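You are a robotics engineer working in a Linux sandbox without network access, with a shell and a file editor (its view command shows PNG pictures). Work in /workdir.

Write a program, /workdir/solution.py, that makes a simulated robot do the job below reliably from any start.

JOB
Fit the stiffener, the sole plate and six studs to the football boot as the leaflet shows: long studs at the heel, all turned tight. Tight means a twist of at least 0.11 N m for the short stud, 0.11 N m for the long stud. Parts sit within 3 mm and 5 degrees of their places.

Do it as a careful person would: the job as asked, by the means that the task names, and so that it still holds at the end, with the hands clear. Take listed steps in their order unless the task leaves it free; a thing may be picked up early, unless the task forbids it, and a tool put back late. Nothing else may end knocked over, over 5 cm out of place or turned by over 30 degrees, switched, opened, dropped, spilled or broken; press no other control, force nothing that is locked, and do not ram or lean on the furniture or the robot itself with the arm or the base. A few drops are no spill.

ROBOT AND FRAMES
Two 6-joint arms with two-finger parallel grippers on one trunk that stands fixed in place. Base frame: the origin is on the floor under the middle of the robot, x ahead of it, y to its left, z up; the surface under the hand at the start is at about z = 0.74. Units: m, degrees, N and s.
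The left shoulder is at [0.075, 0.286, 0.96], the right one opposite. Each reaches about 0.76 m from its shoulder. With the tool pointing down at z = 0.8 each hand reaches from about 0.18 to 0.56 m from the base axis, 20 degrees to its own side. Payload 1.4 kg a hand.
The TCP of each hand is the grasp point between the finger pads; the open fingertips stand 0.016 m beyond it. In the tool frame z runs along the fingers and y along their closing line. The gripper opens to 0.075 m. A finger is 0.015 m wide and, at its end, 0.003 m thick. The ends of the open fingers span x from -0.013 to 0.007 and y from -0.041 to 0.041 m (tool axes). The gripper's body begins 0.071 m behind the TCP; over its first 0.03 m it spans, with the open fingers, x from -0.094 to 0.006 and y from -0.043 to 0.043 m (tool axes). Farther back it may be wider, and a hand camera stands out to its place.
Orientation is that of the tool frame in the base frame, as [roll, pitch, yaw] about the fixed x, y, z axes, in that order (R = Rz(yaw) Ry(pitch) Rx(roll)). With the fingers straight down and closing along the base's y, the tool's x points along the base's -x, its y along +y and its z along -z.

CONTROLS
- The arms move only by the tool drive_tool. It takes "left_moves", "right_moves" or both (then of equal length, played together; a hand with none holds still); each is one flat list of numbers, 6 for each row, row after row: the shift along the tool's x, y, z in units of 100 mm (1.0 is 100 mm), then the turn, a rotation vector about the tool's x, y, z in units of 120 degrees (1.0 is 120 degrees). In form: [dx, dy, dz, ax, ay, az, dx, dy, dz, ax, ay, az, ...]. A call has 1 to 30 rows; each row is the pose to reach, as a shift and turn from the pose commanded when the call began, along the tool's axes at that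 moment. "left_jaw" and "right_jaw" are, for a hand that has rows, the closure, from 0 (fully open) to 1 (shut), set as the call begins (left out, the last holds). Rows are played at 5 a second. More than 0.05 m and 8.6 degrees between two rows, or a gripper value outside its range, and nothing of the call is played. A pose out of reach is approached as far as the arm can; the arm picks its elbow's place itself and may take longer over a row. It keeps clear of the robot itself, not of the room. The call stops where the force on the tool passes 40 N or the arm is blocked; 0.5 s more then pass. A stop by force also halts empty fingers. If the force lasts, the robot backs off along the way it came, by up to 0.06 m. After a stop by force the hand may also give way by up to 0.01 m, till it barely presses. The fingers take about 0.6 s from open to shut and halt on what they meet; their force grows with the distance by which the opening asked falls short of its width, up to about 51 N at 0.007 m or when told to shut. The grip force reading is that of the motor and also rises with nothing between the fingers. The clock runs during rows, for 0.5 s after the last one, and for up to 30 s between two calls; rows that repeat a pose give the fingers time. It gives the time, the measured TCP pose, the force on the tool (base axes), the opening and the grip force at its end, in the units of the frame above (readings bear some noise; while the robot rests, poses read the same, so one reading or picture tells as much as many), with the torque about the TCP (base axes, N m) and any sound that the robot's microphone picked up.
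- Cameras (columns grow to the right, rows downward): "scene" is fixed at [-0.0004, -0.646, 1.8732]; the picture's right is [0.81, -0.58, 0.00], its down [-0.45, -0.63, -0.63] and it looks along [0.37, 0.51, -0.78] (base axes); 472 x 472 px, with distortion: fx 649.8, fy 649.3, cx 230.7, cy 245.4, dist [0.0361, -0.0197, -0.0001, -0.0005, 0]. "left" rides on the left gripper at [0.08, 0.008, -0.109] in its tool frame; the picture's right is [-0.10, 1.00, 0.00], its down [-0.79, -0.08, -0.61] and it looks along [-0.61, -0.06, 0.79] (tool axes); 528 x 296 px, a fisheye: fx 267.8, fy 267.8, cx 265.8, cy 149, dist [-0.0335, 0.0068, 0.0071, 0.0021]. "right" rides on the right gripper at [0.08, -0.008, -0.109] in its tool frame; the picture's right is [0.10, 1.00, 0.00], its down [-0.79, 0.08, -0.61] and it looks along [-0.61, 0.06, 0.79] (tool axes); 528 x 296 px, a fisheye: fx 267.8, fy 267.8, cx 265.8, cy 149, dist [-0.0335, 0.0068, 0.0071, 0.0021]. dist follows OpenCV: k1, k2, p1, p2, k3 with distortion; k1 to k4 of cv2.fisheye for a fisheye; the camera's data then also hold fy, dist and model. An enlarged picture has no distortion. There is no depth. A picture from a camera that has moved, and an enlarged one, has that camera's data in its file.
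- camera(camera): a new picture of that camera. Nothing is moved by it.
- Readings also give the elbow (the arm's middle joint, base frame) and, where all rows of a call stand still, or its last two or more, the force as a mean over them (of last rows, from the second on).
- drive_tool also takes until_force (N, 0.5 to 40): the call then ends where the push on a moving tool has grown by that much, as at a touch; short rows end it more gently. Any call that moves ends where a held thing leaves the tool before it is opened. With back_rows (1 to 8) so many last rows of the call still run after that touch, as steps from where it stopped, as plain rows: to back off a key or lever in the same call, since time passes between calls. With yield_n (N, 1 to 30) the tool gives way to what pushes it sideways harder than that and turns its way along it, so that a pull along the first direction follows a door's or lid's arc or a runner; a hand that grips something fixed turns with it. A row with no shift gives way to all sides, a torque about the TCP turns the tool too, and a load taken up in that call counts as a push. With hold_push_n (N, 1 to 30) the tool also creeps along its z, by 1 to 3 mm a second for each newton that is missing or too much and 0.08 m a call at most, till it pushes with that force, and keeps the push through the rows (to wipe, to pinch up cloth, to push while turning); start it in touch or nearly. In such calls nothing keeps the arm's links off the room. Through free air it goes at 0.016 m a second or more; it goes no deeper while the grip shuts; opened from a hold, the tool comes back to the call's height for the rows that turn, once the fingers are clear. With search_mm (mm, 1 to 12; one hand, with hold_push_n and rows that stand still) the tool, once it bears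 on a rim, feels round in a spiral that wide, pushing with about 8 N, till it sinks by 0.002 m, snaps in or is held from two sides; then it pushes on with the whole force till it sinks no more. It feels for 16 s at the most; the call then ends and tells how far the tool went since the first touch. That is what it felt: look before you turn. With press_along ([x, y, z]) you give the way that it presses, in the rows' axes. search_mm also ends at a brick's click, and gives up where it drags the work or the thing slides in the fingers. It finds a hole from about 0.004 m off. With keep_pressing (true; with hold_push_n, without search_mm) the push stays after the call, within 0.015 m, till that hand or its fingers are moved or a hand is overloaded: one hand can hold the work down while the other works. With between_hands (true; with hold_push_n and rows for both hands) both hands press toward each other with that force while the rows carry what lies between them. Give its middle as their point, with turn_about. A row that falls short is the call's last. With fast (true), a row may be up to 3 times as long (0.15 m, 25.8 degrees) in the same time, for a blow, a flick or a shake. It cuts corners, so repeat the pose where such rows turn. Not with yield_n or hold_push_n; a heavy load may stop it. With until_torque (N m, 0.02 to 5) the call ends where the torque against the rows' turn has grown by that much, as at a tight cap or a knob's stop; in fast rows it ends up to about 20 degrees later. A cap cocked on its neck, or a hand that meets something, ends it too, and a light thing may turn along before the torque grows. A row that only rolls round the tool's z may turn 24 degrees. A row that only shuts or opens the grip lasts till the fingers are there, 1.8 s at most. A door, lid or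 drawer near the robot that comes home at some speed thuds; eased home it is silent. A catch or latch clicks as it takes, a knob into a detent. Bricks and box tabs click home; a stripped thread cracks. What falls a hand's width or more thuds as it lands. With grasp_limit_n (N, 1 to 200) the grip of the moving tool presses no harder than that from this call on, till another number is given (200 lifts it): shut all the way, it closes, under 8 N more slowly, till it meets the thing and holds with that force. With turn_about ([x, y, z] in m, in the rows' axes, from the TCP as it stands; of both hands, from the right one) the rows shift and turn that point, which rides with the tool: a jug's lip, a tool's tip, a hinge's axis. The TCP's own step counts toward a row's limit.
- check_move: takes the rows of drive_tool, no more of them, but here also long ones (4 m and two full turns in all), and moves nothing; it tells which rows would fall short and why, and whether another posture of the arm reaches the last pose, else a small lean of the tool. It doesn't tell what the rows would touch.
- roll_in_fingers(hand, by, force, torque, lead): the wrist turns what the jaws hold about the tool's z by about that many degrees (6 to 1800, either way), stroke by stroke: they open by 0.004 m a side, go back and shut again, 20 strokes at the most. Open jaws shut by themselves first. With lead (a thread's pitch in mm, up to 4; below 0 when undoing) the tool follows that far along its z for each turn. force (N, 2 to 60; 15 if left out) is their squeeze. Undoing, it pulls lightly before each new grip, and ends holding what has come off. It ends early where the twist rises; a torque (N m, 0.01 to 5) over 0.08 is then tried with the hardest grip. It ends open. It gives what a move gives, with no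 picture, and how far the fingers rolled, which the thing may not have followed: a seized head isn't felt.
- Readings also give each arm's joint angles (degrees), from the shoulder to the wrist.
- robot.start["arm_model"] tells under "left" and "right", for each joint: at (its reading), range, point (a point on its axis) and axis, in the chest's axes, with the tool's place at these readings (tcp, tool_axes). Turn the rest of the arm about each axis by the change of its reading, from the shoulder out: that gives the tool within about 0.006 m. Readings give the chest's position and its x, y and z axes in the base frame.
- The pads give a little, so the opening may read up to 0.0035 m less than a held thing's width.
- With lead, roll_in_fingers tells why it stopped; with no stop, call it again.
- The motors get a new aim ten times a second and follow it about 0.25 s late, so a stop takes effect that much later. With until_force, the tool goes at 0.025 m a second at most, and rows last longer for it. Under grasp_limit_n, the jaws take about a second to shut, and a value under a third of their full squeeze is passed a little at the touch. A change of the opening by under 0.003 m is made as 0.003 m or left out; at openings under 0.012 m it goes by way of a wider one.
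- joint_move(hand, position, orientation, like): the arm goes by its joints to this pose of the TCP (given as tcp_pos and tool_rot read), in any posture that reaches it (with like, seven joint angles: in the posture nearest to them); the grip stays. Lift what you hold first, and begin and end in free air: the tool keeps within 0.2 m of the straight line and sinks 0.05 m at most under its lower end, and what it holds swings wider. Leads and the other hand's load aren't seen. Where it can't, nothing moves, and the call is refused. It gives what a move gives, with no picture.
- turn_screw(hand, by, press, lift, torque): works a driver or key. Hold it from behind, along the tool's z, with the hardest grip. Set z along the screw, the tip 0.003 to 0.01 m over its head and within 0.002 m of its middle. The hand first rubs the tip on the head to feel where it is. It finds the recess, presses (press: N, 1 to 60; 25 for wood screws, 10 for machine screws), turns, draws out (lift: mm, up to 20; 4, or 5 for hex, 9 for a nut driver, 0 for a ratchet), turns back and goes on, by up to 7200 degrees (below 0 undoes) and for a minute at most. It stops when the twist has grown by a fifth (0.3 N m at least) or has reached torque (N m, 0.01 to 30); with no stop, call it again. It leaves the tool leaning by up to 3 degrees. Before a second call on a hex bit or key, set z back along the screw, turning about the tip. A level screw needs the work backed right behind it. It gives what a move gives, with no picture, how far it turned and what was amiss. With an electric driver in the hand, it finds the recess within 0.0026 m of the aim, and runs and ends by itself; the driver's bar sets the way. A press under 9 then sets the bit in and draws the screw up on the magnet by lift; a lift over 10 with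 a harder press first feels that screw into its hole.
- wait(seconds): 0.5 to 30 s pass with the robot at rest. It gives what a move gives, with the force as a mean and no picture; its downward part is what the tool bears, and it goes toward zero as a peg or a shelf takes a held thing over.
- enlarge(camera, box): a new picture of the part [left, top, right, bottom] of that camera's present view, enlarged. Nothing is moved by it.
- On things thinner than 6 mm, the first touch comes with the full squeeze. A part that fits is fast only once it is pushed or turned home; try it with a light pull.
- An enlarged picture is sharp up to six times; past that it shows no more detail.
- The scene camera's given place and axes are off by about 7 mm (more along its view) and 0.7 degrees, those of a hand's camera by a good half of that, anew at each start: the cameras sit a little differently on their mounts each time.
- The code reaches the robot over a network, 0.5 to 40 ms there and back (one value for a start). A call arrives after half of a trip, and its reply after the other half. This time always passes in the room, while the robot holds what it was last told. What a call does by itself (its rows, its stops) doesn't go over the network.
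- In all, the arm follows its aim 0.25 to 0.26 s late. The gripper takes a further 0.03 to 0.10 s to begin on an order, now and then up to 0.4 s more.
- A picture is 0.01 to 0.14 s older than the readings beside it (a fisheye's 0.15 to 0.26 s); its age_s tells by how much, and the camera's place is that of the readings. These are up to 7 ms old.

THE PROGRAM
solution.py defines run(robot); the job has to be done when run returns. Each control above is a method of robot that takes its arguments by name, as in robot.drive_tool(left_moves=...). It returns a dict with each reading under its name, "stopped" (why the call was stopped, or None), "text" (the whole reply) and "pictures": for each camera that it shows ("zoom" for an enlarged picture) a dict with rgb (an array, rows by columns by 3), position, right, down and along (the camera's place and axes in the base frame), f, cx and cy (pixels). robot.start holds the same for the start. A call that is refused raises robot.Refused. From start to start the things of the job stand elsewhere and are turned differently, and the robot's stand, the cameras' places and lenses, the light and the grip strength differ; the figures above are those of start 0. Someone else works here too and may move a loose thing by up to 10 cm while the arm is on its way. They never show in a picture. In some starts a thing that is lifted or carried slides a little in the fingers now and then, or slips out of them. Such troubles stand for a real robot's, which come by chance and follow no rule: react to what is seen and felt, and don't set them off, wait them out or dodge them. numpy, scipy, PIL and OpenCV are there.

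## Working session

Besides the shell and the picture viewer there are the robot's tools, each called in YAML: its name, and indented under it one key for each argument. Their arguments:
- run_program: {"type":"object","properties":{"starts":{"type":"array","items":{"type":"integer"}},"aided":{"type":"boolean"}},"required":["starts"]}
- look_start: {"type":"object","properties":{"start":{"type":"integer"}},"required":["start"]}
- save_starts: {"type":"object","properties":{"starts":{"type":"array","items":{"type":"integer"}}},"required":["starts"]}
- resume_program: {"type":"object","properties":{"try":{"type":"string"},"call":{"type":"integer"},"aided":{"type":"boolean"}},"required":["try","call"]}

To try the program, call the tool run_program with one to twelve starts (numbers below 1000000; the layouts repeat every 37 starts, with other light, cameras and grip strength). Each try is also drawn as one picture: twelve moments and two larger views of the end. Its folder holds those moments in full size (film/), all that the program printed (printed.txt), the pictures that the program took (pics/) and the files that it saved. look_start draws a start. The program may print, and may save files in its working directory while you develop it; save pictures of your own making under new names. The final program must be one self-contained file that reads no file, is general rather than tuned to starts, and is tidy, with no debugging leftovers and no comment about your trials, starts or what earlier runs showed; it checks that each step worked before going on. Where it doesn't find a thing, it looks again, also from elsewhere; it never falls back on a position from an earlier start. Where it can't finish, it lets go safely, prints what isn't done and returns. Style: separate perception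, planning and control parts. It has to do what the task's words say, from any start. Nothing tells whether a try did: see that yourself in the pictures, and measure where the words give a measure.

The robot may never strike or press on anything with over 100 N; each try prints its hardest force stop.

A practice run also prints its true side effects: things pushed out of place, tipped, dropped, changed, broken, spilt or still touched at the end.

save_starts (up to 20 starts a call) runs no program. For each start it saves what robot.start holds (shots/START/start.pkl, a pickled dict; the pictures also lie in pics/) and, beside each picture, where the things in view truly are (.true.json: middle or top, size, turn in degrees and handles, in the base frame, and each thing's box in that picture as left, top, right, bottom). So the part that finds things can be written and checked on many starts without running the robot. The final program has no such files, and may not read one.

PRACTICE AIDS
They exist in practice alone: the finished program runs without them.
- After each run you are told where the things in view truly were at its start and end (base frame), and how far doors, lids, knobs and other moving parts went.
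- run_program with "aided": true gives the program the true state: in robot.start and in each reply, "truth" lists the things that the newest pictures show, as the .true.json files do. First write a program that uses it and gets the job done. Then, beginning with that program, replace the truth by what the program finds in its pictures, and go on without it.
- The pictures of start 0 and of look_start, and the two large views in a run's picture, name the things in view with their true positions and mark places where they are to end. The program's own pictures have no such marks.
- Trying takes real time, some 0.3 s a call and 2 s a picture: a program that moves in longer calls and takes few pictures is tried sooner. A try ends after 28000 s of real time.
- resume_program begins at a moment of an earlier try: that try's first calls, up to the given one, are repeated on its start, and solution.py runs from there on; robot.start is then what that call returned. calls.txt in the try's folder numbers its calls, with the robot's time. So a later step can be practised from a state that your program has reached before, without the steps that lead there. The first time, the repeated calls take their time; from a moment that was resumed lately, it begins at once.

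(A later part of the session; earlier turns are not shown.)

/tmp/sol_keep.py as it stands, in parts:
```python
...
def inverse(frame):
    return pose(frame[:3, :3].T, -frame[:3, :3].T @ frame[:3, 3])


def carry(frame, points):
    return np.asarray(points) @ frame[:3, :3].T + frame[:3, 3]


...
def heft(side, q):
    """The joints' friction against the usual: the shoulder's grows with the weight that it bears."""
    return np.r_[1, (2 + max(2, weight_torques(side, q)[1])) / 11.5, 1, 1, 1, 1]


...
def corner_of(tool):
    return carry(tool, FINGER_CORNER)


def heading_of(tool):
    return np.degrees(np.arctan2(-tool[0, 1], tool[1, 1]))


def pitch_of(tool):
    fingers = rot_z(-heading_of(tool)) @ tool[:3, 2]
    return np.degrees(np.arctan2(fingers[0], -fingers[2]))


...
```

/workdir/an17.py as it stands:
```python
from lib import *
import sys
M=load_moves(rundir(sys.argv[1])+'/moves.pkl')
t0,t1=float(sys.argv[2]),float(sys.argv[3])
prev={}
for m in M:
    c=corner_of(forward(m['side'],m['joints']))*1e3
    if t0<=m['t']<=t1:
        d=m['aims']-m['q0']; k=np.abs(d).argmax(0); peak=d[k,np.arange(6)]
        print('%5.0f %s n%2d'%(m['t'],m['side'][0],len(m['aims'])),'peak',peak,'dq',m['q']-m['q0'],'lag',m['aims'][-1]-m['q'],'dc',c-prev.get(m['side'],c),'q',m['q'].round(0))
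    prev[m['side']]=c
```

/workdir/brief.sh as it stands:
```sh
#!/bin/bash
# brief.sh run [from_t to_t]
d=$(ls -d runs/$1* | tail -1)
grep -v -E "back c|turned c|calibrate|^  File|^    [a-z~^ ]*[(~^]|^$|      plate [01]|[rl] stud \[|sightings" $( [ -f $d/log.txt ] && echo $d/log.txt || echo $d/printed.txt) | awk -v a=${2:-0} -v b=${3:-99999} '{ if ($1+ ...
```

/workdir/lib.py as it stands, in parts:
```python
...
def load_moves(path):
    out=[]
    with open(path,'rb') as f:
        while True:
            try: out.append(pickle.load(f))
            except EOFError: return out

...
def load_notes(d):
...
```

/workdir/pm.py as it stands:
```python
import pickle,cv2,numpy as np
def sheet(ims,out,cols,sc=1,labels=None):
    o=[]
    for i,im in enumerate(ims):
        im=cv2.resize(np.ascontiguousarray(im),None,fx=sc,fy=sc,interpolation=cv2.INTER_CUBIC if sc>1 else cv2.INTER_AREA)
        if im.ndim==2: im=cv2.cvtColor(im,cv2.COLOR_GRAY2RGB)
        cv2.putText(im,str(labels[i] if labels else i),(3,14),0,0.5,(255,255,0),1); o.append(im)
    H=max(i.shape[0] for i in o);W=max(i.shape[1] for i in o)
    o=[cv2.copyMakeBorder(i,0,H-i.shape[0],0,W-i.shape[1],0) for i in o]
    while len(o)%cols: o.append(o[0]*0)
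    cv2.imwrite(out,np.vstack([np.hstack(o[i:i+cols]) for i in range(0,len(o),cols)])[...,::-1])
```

View /workdir/v/a.png

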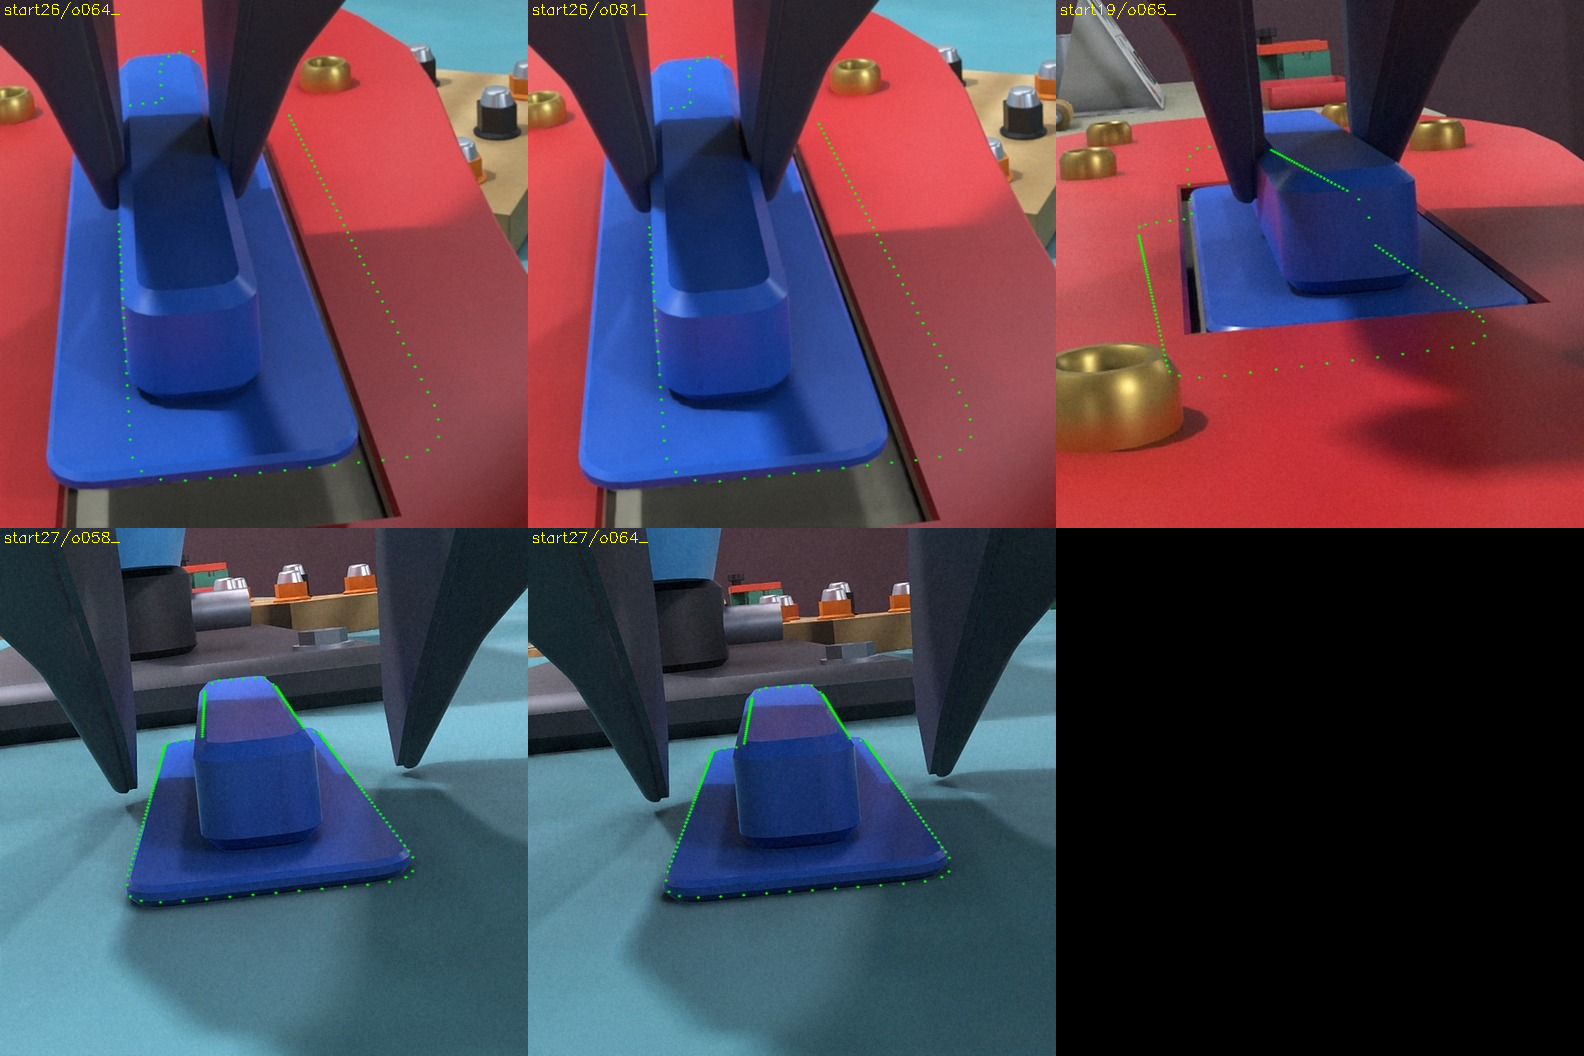

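```bash
cd /workdir && python an17.py 037_start27 186 229 | cut -c1-250 | awk 'NR<=12 || NR>=20'; python - <<'E'
from lib import *
for n in load_notes('037_start27'):
    if n['n'] in (55,56,57,58): print(n['n'],carry(inverse(n['frame']),corner_of(n['tool']))*1e3,pitch_of(n['tool']),heading_of(n['tool']), n['camera'][:3,3], n['tool'][:3,1])
E
```

```text
  188 l n 7 peak [-0.99  6.21 -2.3   1.97 -1.65  1.31] dq [-0.04  3.42  0.22 -0.09 -0.11 -0.  ] lag [-0.95  2.79 -2.52  2.07 -1.29  1.31] dc [-12.02  -1.27 -27.75] q [  4.  65.  59.  68. -50. 102.]
  192 l n16 peak [-2.31  3.67 -0.29 -2.49 -0.43  0.41] dq [-1.2   0.83  2.   -2.61  0.13 -0.9 ] lag [-0.64  0.35 -2.3   1.96 -0.57  1.31] dc [ -6.08  -9.53 -15.26] q [  3.  66.  61.  65. -50. 102.]
  193 l n 4 peak [-0.64 -2.89 -0.29 -0.02  0.22 -0.13] dq [ 0.01 -1.2   1.11 -1.39  0.07 -0.9 ] lag [-0.65  0.85 -1.4   1.37  0.15  0.77] dc [3.11 0.35 4.88] q [  3.  65.  62.  64. -50. 101.]
  194 l n 4 peak [-0.65  2.35 -0.29 -0.02  0.22 -0.13] dq [ 0.03 -0.07  1.26 -1.5  -0.01 -0.7 ] lag [-0.68  0.44 -1.56  1.48  0.23  0.57] dc [-1.61  0.   -4.66] q [  3.  65.  64.  62. -50. 100.]
  196 l n 4 peak [-0.68 -2.42 -0.29  2.28  0.18 -0.13] dq [-0.05 -0.45  1.01 -1.02  0.13 -1.  ] lag [-0.63  0.19 -1.3   1.36  0.06  0.87] dc [-0.99  0.24 -0.75] q [  3.  64.  65.  61. -50.  99.]
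  197 l n 5 peak [ 0.9   4.84 -7.75  7.44 -1.61  4.81] dq [ 1.45  1.82 -4.    4.49 -0.11  3.2 ] lag [-0.55  3.02 -3.75  2.95 -1.5   1.61] dc [ 2.59 10.5   1.96] q [  4.  66.  61.  66. -50. 102.]
  201 l n16 peak [-2.3  -2.22 -0.36  0.04 -0.33  0.51] dq [-0.63 -0.78  1.83 -2.18  0.2  -0.8 ] lag [-1.22  0.7  -2.19  2.23 -0.53  1.31] dc [-0.05 -2.8  -1.64] q [  4.  65.  62.  64. -50. 101.]
  202 l n 4 peak [-0.32  3.79 -5.13  4.84 -2.01  2.86] dq [ 0.27  0.85 -1.49  1.83 -0.39  0.69] lag [-0.59  2.94 -3.64  3.   -1.62  2.17] dc [-1.24 -0.62 -0.03] q [  4.  66.  61.  66. -50. 102.]
  206 l n14 peak [-2.33 -2.21 -0.42  0.11 -0.43  0.51] dq [-1.03 -0.84  1.49 -1.89  0.18 -0.7 ] lag [-0.74  0.62 -1.91  1.99 -0.61  1.21] dc [ 0.43 -6.78  0.36] q [  3.  65.  62.  64. -50. 101.]
  207 l n 4 peak [-0.74 -1.86 -0.42  3.34  0.22 -0.1 ] dq [-0.04 -0.34  0.92 -0.21  0.   -0.9 ] lag [-0.7   0.21 -1.34  0.88  0.22  0.8 ] dc [-4.06 -0.61 -0.69] q [  3.  65.  63.  63. -50. 100.]
  209 l n 9 peak [ 0.77 -2.11 -0.42 -1.81  0.22 -0.1 ] dq [ 0.99 -0.96  1.56 -2.56  0.21 -1.19] lag [-0.4   0.7  -1.98  2.26  0.01  1.09] dc [4.98 7.38 0.58] q [  4.  64.  65.  61. -50.  99.]
  211 l n 5 peak [-0.52  5.08 -7.73  7.79 -2.01  4.96] dq [-0.01  2.24 -4.33  4.8  -0.59  2.9 ] lag [-0.51  2.84 -3.41  2.99 -1.42  2.06] dc [-0.11 -1.13  0.75] q [  4.  66.  61.  66. -50. 102.]
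55 [ 11.53 -14.96  43.43] 48.61234446820539 -93.739882191564 [0.57 0.37 0.81] [ 1.   -0.07  0.07]
56 [ 6.72 -0.47  0.75] 48.824833069383665 -93.34754561218344 [0.55 0.37 0.76] [ 1.   -0.06  0.02]
57 [2.9  3.72 0.26] 49.45600723990118 -93.5626517747428 [0.55 0.36 0.76] [ 1.   -0.06 -0.  ]
58 [-3.39  2.12  0.66] 49.05628059319532 -94.72844785178046 [0.55 0.36 0.76] [ 1.   -0.08  0.02]
```

```bash
cd /workdir && cat > an25.py <<'E'
from lib import *
import sys
hi=np.array([0.3,1.1,0.65,0.8,0.65,0.6]); lo=-np.array([0.3,1.5,1.0,0.8,0.65,0.6])
for d in sorted(glob.glob('runs/%s_*'%sys.argv[1])):
    out=[];E=[]
    for m in load_moves(d+'/moves.pkl'):
        a=m['aims']
        if len(a)<5 or np.abs(a[-1]-a[-4]).max()>1e-9 or np.abs(m['q']-m['q0']).max()<2.5: continue
        lag=(a[-1]-m['q'])/heft(m['side'],m['q']); ex=np.maximum(lag-hi,lo-lag)
        E.append(ex)
        if ex.max()>0.8: out.append('%.0f%s j%d %.1f'%(m['t'],m['side'][0],ex.argmax(),ex.max()))
    print(d[9:],len(E),'q90',np.quantile(E,.9,axis=0),out[:9])
E
python an25.py 037; python an25.py 035
```

```text
start12 85 q90 [0.06 0.38 0.33 0.48 0.15 0.24] ['30l j2 1.5', '173l j3 1.0']
start15 89 q90 [0.09 0.33 0.53 0.37 0.18 0.21] ['80l j2 0.8', '184r j3 0.9', '194l j3 0.9', '458r j1 1.1']
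start17 87 q90 [0.04 0.31 0.47 0.33 0.19 0.19] ['245l j2 1.0', '327r j2 1.2', '357l j2 1.1']
start18 101 q90 [0.2  0.46 0.53 0.57 0.07 0.26] ['8l j2 1.9', '28l j2 1.1', '42r j2 1.5', '81l j2 1.4', '177r j2 0.8', '184l j3 1.3', '366r j2 0.9', '375r j1 1.0', '405r j3 0.8']
start19 90 q90 [0.11 0.34 0.5  0.42 0.14 0.16] ['78l j2 0.9', '247l j3 1.1', '397r j1 0.8', '461l j2 0.9', '468r j1 0.8']
start22 80 q90 [0.1  0.32 0.38 0.37 0.34 0.22] ['79l j2 1.4', '188l j3 1.1']
start24 79 q90 [0.17 0.33 0.36 0.36 0.26 0.3 ] ['49r j2 0.8', '188l j3 1.0']
start25 104 q90 [0.16 0.4  0.38 0.52 0.2  0.27] ['186l j0 42.5', '298l j3 1.0', '674r j2 1.0']
start26 77 q90 [0.1  0.35 0.5  0.36 0.33 0.16] ['27l j2 1.2', '44r j2 1.6', '409l j2 0.9']
start27 82 q90 [0.56 1.45 2.2  2.12 0.9  1.32] ['28l j2 0.9', '120l j5 51.5', '124l j5 114.5', '146l j2 1.6', '155l j2 2.7', '168l j3 0.9', '175l j5 1.6', '177l j5 0.8', '180l j1 1.0']
start5 83 q90 [0.22 0.45 0.71 0.47 0.23 0.32] ['9l j2 1.3', '30l j2 1.1', '190l j2 1.3', '304r j3 1.1', '444l j1 1.0', '454r j1 1.1']
start6 71 q90 [0.12 0.42 0.51 0.25 0.28 0.16] ['44r j3 0.9', '55r j3 0.9', '86l j2 0.8', '354l j3 5.4', '367l j2 0.9', '439l j3 9.1']
start10 82 q90 [0.07 0.17 0.37 0.54 0.2  0.17] ['19l j3 0.8', '177l j3 1.0']
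start11 88 q90 [0.07 0.19 0.32 0.36 0.17 0.12] ['20l j3 0.8']
start12 51 q90 [0.17 0.73 0.68 0.52 0.32 0.37] ['31l j2 1.0', '76r j2 1.0', '176r j1 1.1', '184l j4 3.5', '203l j4 2.0', '208l j3 78.5', '212l j3 81.1']
start15 81 q90 [0.15 0.28 0.41 0.39 0.1  0.19] ['384l j3 3.3', '387l j3 3.0']
start16 84 q90 [0.11 0.2  0.37 0.44 0.21 0.22] ['202l j3 0.8', '504r j2 0.9']
start2 85 q90 [0.1  0.25 0.33 0.55 0.23 0.24] ['63r j3 0.8', '131l j3 0.9', '162l j2 0.8', '228l j3 0.8']
start3 79 q90 [0.11 0.31 0.39 0.35 0.36 0.11] ['78l j2 1.0', '144l j3 0.8']
start4 85 q90 [0.07 0.29 0.35 0.4  0.18 0.16] []
start5 45 q90 [0.18 0.39 0.94 0.73 0.26 0.36] ['9l j2 1.1', '11l j2 0.9', '30l j2 0.9', '65r j3 0.9', '84l j2 1.1', '106l j2 1.0', '196l j3 4.8', '214l j3 8.3']
start6 87 q90 [0.15 0.33 0.35 0.45 0.3  0.18] ['45r j3 0.9', '92l j2 1.3', '115l j2 0.9']
start7 80 q90 [-0.    0.22  0.3   0.46  0.16  0.16] []
start9 79 q90 [0.04 0.48 0.35 0.43 0.21 0.14] ['57r j3 0.8', '88l j3 1.1', '121l j2 1.6']
```

```bash
cd /workdir && ./brief.sh 037_start6 147 446 | grep -v "^Traceback\|^    \(raise\|self\|_play\|return\)\| lay \|l boot\|r stiffener" | cut -c1-130 | head -60; ./brief.sh 037_start25 170 300 | cut -c1-130 | grep -v "^Traceback\|^    \(raise\|self\|_play\|return\)" | head -24
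```

```text
  147  142 snapshot o069 0.0305 0.0751
  163  152   o070 l spot stiffener [611.06 -45.78 750.3 ] yaw 89.8 tilt 0.8 0.77 85
  163  153   o071 l spot stiffener [610.34 -12.29 750.72] yaw 89.6 tilt 0.7 0.74 83
  163  154   o072 l spot stiffener [611.39 -46.23 749.76] yaw 89.9 tilt 0.8 0.77 86
  163  156   o073 l spot stiffener [516.26  34.17 861.99] yaw 89.6 tilt 0.8 0.99 112
  167  158   o074 l stiffener [512.78  29.69 862.58] yaw 90.0 tilt 0.6 0.97 117
  181  166   o075 l stiffener [514.25  34.2  863.49] yaw 90.2 tilt 1.1 0.87 111
  189  170   o076 l stiffener [514.38  34.7  863.91] yaw 90.1 tilt 1.3 0.89 113
  191  171 gap 0.0105
  198  174   o077 l stiffener [330.45 371.56 993.58] yaw 14.3 tilt 31.2 0.99 98
  198  174 hold (3.2 0.1 -2.0 | 0.6 -1.6 -0.3)
  203  178   o079 r boot [533.68  -1.1  863.67] yaw -90.1 tilt 0.1 0.97 297
  210  180   o080 l stiffener [519.61  33.55 898.03] yaw -89.1 tilt 4.1 1.00 99
  210  180 hold (-0.5 0.1 0.4 | 0.1 0.1 0.2)
  222  190   o084 l stiffener [515.95  31.59 869.97] yaw -89.6 tilt 1.5 1.00 100
  226  196   o088 l stiffener [516.76  31.03 852.47] yaw -89.5 tilt 0.7 0.43 49
  226  196 pressed (-1.8 3.0 -3.1 | -0.6 1.6 0.8)
  240  207   o092 l stiffener [512.47  28.93 872.24] yaw -90.6 tilt 3.7 1.00 100
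  244  213   o096 l stiffener [515.19  32.82 868.65] yaw -89.6 tilt 1.4 1.00 101
  252  222   o100 l stiffener [514.08  31.47 868.14] yaw -89.7 tilt 1.0 1.00 101
  259  231   o104 l stiffener [515.38  30.92 868.37] yaw -89.7 tilt 1.3 1.00 101
  263  237   o108 l stiffener [515.01  30.98 861.86] yaw -89.6 tilt 1.0 0.99 100
  263  237 pressed (0.7 0.3 0.4 | 0.0 0.1 0.3)
Trouble: the left arm was stopped (out of reach).
  266  240 snapshot o109 0.0305 0.0751
  281  250   o110 l spot stiffener [606.73 -41.15 756.45] yaw 89.5 tilt 1.0 0.77 86
  281  251   o111 l spot stiffener [607.85 -11.36 755.17] yaw 89.3 tilt 1.3 0.75 84
  281  252   o112 l spot stiffener [606.39 -40.74 757.06] yaw 89.5 tilt 1.0 0.74 83
  281  254   o113 l spot stiffener [515.91  34.74 863.1 ] yaw 90.5 tilt 0.4 1.00 112
  286  256   o114 l stiffener [513.65  30.84 863.42] yaw 90.6 tilt 0.4 0.97 117
  291  260   o115 l stiffener [515.01  30.95 862.  ] yaw 90.5 tilt 0.2 0.97 122
  294  263   o116 l stiffener [515.11  30.49 861.76] yaw 90.6 tilt 0.1 0.94 119
  296  264 gap 0.0105
  303  267   o117 l stiffener [327.57 370.83 995.71] yaw 14.6 tilt 31.1 1.00 97
  303  267 hold (-0.5 -0.5 -0.2 | 0.5 -0.4 -0.2)
  308  271   o119 r boot [532.91  -0.66 863.57] yaw -90.0 tilt 0.1 0.92 260
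  315  273   o120 l stiffener [519.24  32.91 895.94] yaw -89.1 tilt 3.2 1.00 98
  315  273 hold (-0.4 0.0 0.3 | -0.1 0.1 0.2)
  327  283   o124 l stiffener [517.26  31.23 872.41] yaw -89.7 tilt 1.8 1.00 99
  328  288   o128 l stiffener [515.86  31.84 868.41] yaw -89.7 tilt 1.3 1.00 99
  332  294   o132 l stiffener [515.29  34.15 862.89] yaw -90.1 tilt 1.4 0.97 97
  332  294 pressed (0.6 0.5 0.8 | 0.1 0.6 -0.2)
Trouble: the left arm was stopped (out of reach).
  335  297 snapshot o133 0.0305 0.0751
  350  307   o134 l spot stiffener [603.55 -40.04 758.19] yaw 89.7 tilt 0.9 0.78 87
  354  309   o135 l stiffener [610.49 -52.35 758.48] yaw 89.2 tilt 0.8 0.19 20
Trouble: the stiffener is not where it was.
    first, last = raking_poses(arm.side, self.refit(arm, STIFFENER, part, 12, 5))
  354  309 snapshot o136 0.0 0.0751
  367  319   o137 l spot stiffener [603.11 -44.11 741.87] yaw 89.8 tilt 0.7 0.67 51
  367  320   o138 l spot stiffener [603.11   0.95 741.43] yaw 90.0 tilt 0.4 0.64 49
  367  321   o139 l spot stiffener [604.65 -45.58 739.7 ] yaw 90.1 tilt 0.4 0.66 51
  367  323   o140 l spot stiffener [513.67  33.64 864.87] yaw 91.2 tilt 1.3 0.99 109
  371  325   o141 l stiffener [513.88  30.6  863.35] yaw 90.2 tilt 0.8 0.97 117
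  384  332   o142 l stiffener [515.4   31.71 862.04] yaw 90.4 tilt 0.7 0.96 120
  386  333 gap 0.0105
  392  336   o143 l stiffener [326.43 371.27 993.89] yaw 15.2 tilt 31.0 0.99 100
  392  336 hold (0.4 -1.0 -0.6 | 0.2 -0.6 0.2)
  397  340   o145 r boot [533.61  -1.15 863.36] yaw -90.2 tilt 0.1 0.96 274
  404  342   o146 l stiffener [519.52  33.02 896.85] yaw -89.0 tilt 3.5 1.00 101
  174  152   o072 l sole plate [504.13 328.19 739.34] yaw -89.7 tilt 0.2 0.92 207
  176  153 gap 0.039
  178  156   o074 l sole plate [500.54 328.03 775.8 ] yaw -89.8 tilt 1.2 0.96 259
  178  156 hold (-0.4 0.2 0.1 | 0.0 -0.0 -0.2)
  182  160   o076 r boot [530.97  -1.62 863.77] yaw -90.0 tilt 0.2 1.00 243
Trouble: the left arm was stopped (stopped in row 7 (left hand): the held thing left the tool; the commanded pose is now the measu
  186  163 snapshot o077 0.0 0.075
  198  175   o079 l spot sole plate [450.54 328.39 739.35] yaw -91.7 tilt 0.2 0.99 299
  202  178   o081 l sole plate [450.94 328.32 739.51] yaw -91.7 tilt 0.4 0.98 326
  209  184   o083 l sole plate [451.07 329.54 739.36] yaw -91.5 tilt 0.3 0.97 218
  211  185 gap 0.039
  213  188   o085 l sole plate [449.43 327.98 777.03] yaw -91.4 tilt 0.8 0.96 258
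  213  188 hold (1.0 0.1 0.2 | 0.0 -0.0 0.1)
  219  192   o087 r boot [529.94  -1.12 863.69] yaw -90.0 tilt 0.4 0.99 243
  226  196   o089 l sole plate [528.34  -4.76 895.09] yaw -89.9 tilt 1.5 0.17 46
Trouble: the sole plate is not where it was.
    held = self.check_hold(arm, thing)
    part = self.refit(arm, thing, arm.tool @ self.load.held, 10, 4, (5, 5, 3, 3, 3, 3))
  226  196 snapshot o090 0.039 0.075
  266  217   o092 l spot sole plate [456.26 326.65 739.91] yaw -91.4 tilt 0.2 1.00 292
  270  220   o094 l sole plate [456.05 326.8  739.73] yaw -91.3 tilt 0.3 0.99 334
  276  226   o096 l sole plate [455.56 327.19 739.31] yaw -91.3 tilt 0.3 1.00 228
  279  230   o098 l sole plate [455.36 327.5  739.42] yaw -91.2 tilt 0.3 0.99 221
  281  231 gap 0.039
```

```bash
cd /workdir && python - <<'E'
import glob,cv2,re
from pm import sheet
F=[f for k in (84,85,88,89) for f in glob.glob('runs/037_start25/o%03d_*.jpg'%k)]+glob.glob('runs/037_start25/o090_trouble_[lr]*')
sheet([cv2.imread(f)[...,::-1] for f in F],'v/a.png',3,1,[f[9:32] for f in F])
E
./brief.sh 037_start25 283 345 | cut -c1-130
```

```text
  283  234   o100 l sole plate [454.55 327.44 776.55] yaw -91.3 tilt 0.8 0.93 250
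  283  234 hold (-0.2 -0.1 0.0 | -0.0 0.0 -0.3)
  288  238   o102 r boot [530.37  -1.61 863.48] yaw -89.9 tilt 0.3 1.00 241
  296  242   o104 l sole plate [527.69  -3.62 893.79] yaw -90.1 tilt 1.7 0.90 248
  296  242 hold (-0.1 -0.4 -1.0 | -2.7 0.1 0.1)
  306  250   o106 r sole plate [531.62  -2.86 878.14] yaw -89.6 tilt 1.4 0.98 242
  306  250 lay (1.3 1.2 14.7 | 1.4 -0.7 0.3)
  311  255   o108 r sole plate [531.93  -5.13 879.87] yaw -90.4 tilt 1.6 0.98 244
  311  255 lay (3.6 1.5 16.4 | 1.3 -1.1 -0.4)
  317  260   o110 r sole plate [532.32  -2.58 877.15] yaw -90.0 tilt 1.5 0.98 247
  317  260 lay (1.0 1.9 13.7 | 1.1 -1.1 -0.1)
  321  264   o112 r sole plate [530.51  -1.02 863.82] yaw -90.0 tilt 0.2 0.97 225
  321  264 pressed (-0.6 0.1 0.3 | 0.2 0.0 -0.1)
  325  268   o114 r sole plate [530.44  -1.05 863.72] yaw -90.1 tilt 0.3 0.96 325
  325  268 let go (-0.6 0.1 0.2 | 0.0 0.0 -0.1)
CHECKPOINT step3 268
  332  273   o115 r spot stud block [ 549.63 -260.96  737.68] yaw 110.3 tilt 0.5 1.00 133
  332  274 stock {0: True, 1: False, 2: False, 3: True, 4: False, 5: False}
  336  276   o116 r stud block [ 550.03 -262.16  738.11] yaw 110.0 tilt 0.5 0.82 355
  336  277   o117 r hex [ 508.65 -223.81  756.04] yaw 145.0 tilt 0.4 0.00 0
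  336  277 transfer 5 40 24.9601 38 hex 35.0
  340  279   o118 r stud block [ 549.74 -262.29  737.84] yaw 109.9 tilt 0.5 0.91 342
  340  279 approach (1.4 0.8 4.0 | 0.0 0.0 -0.1) 40.4749
```

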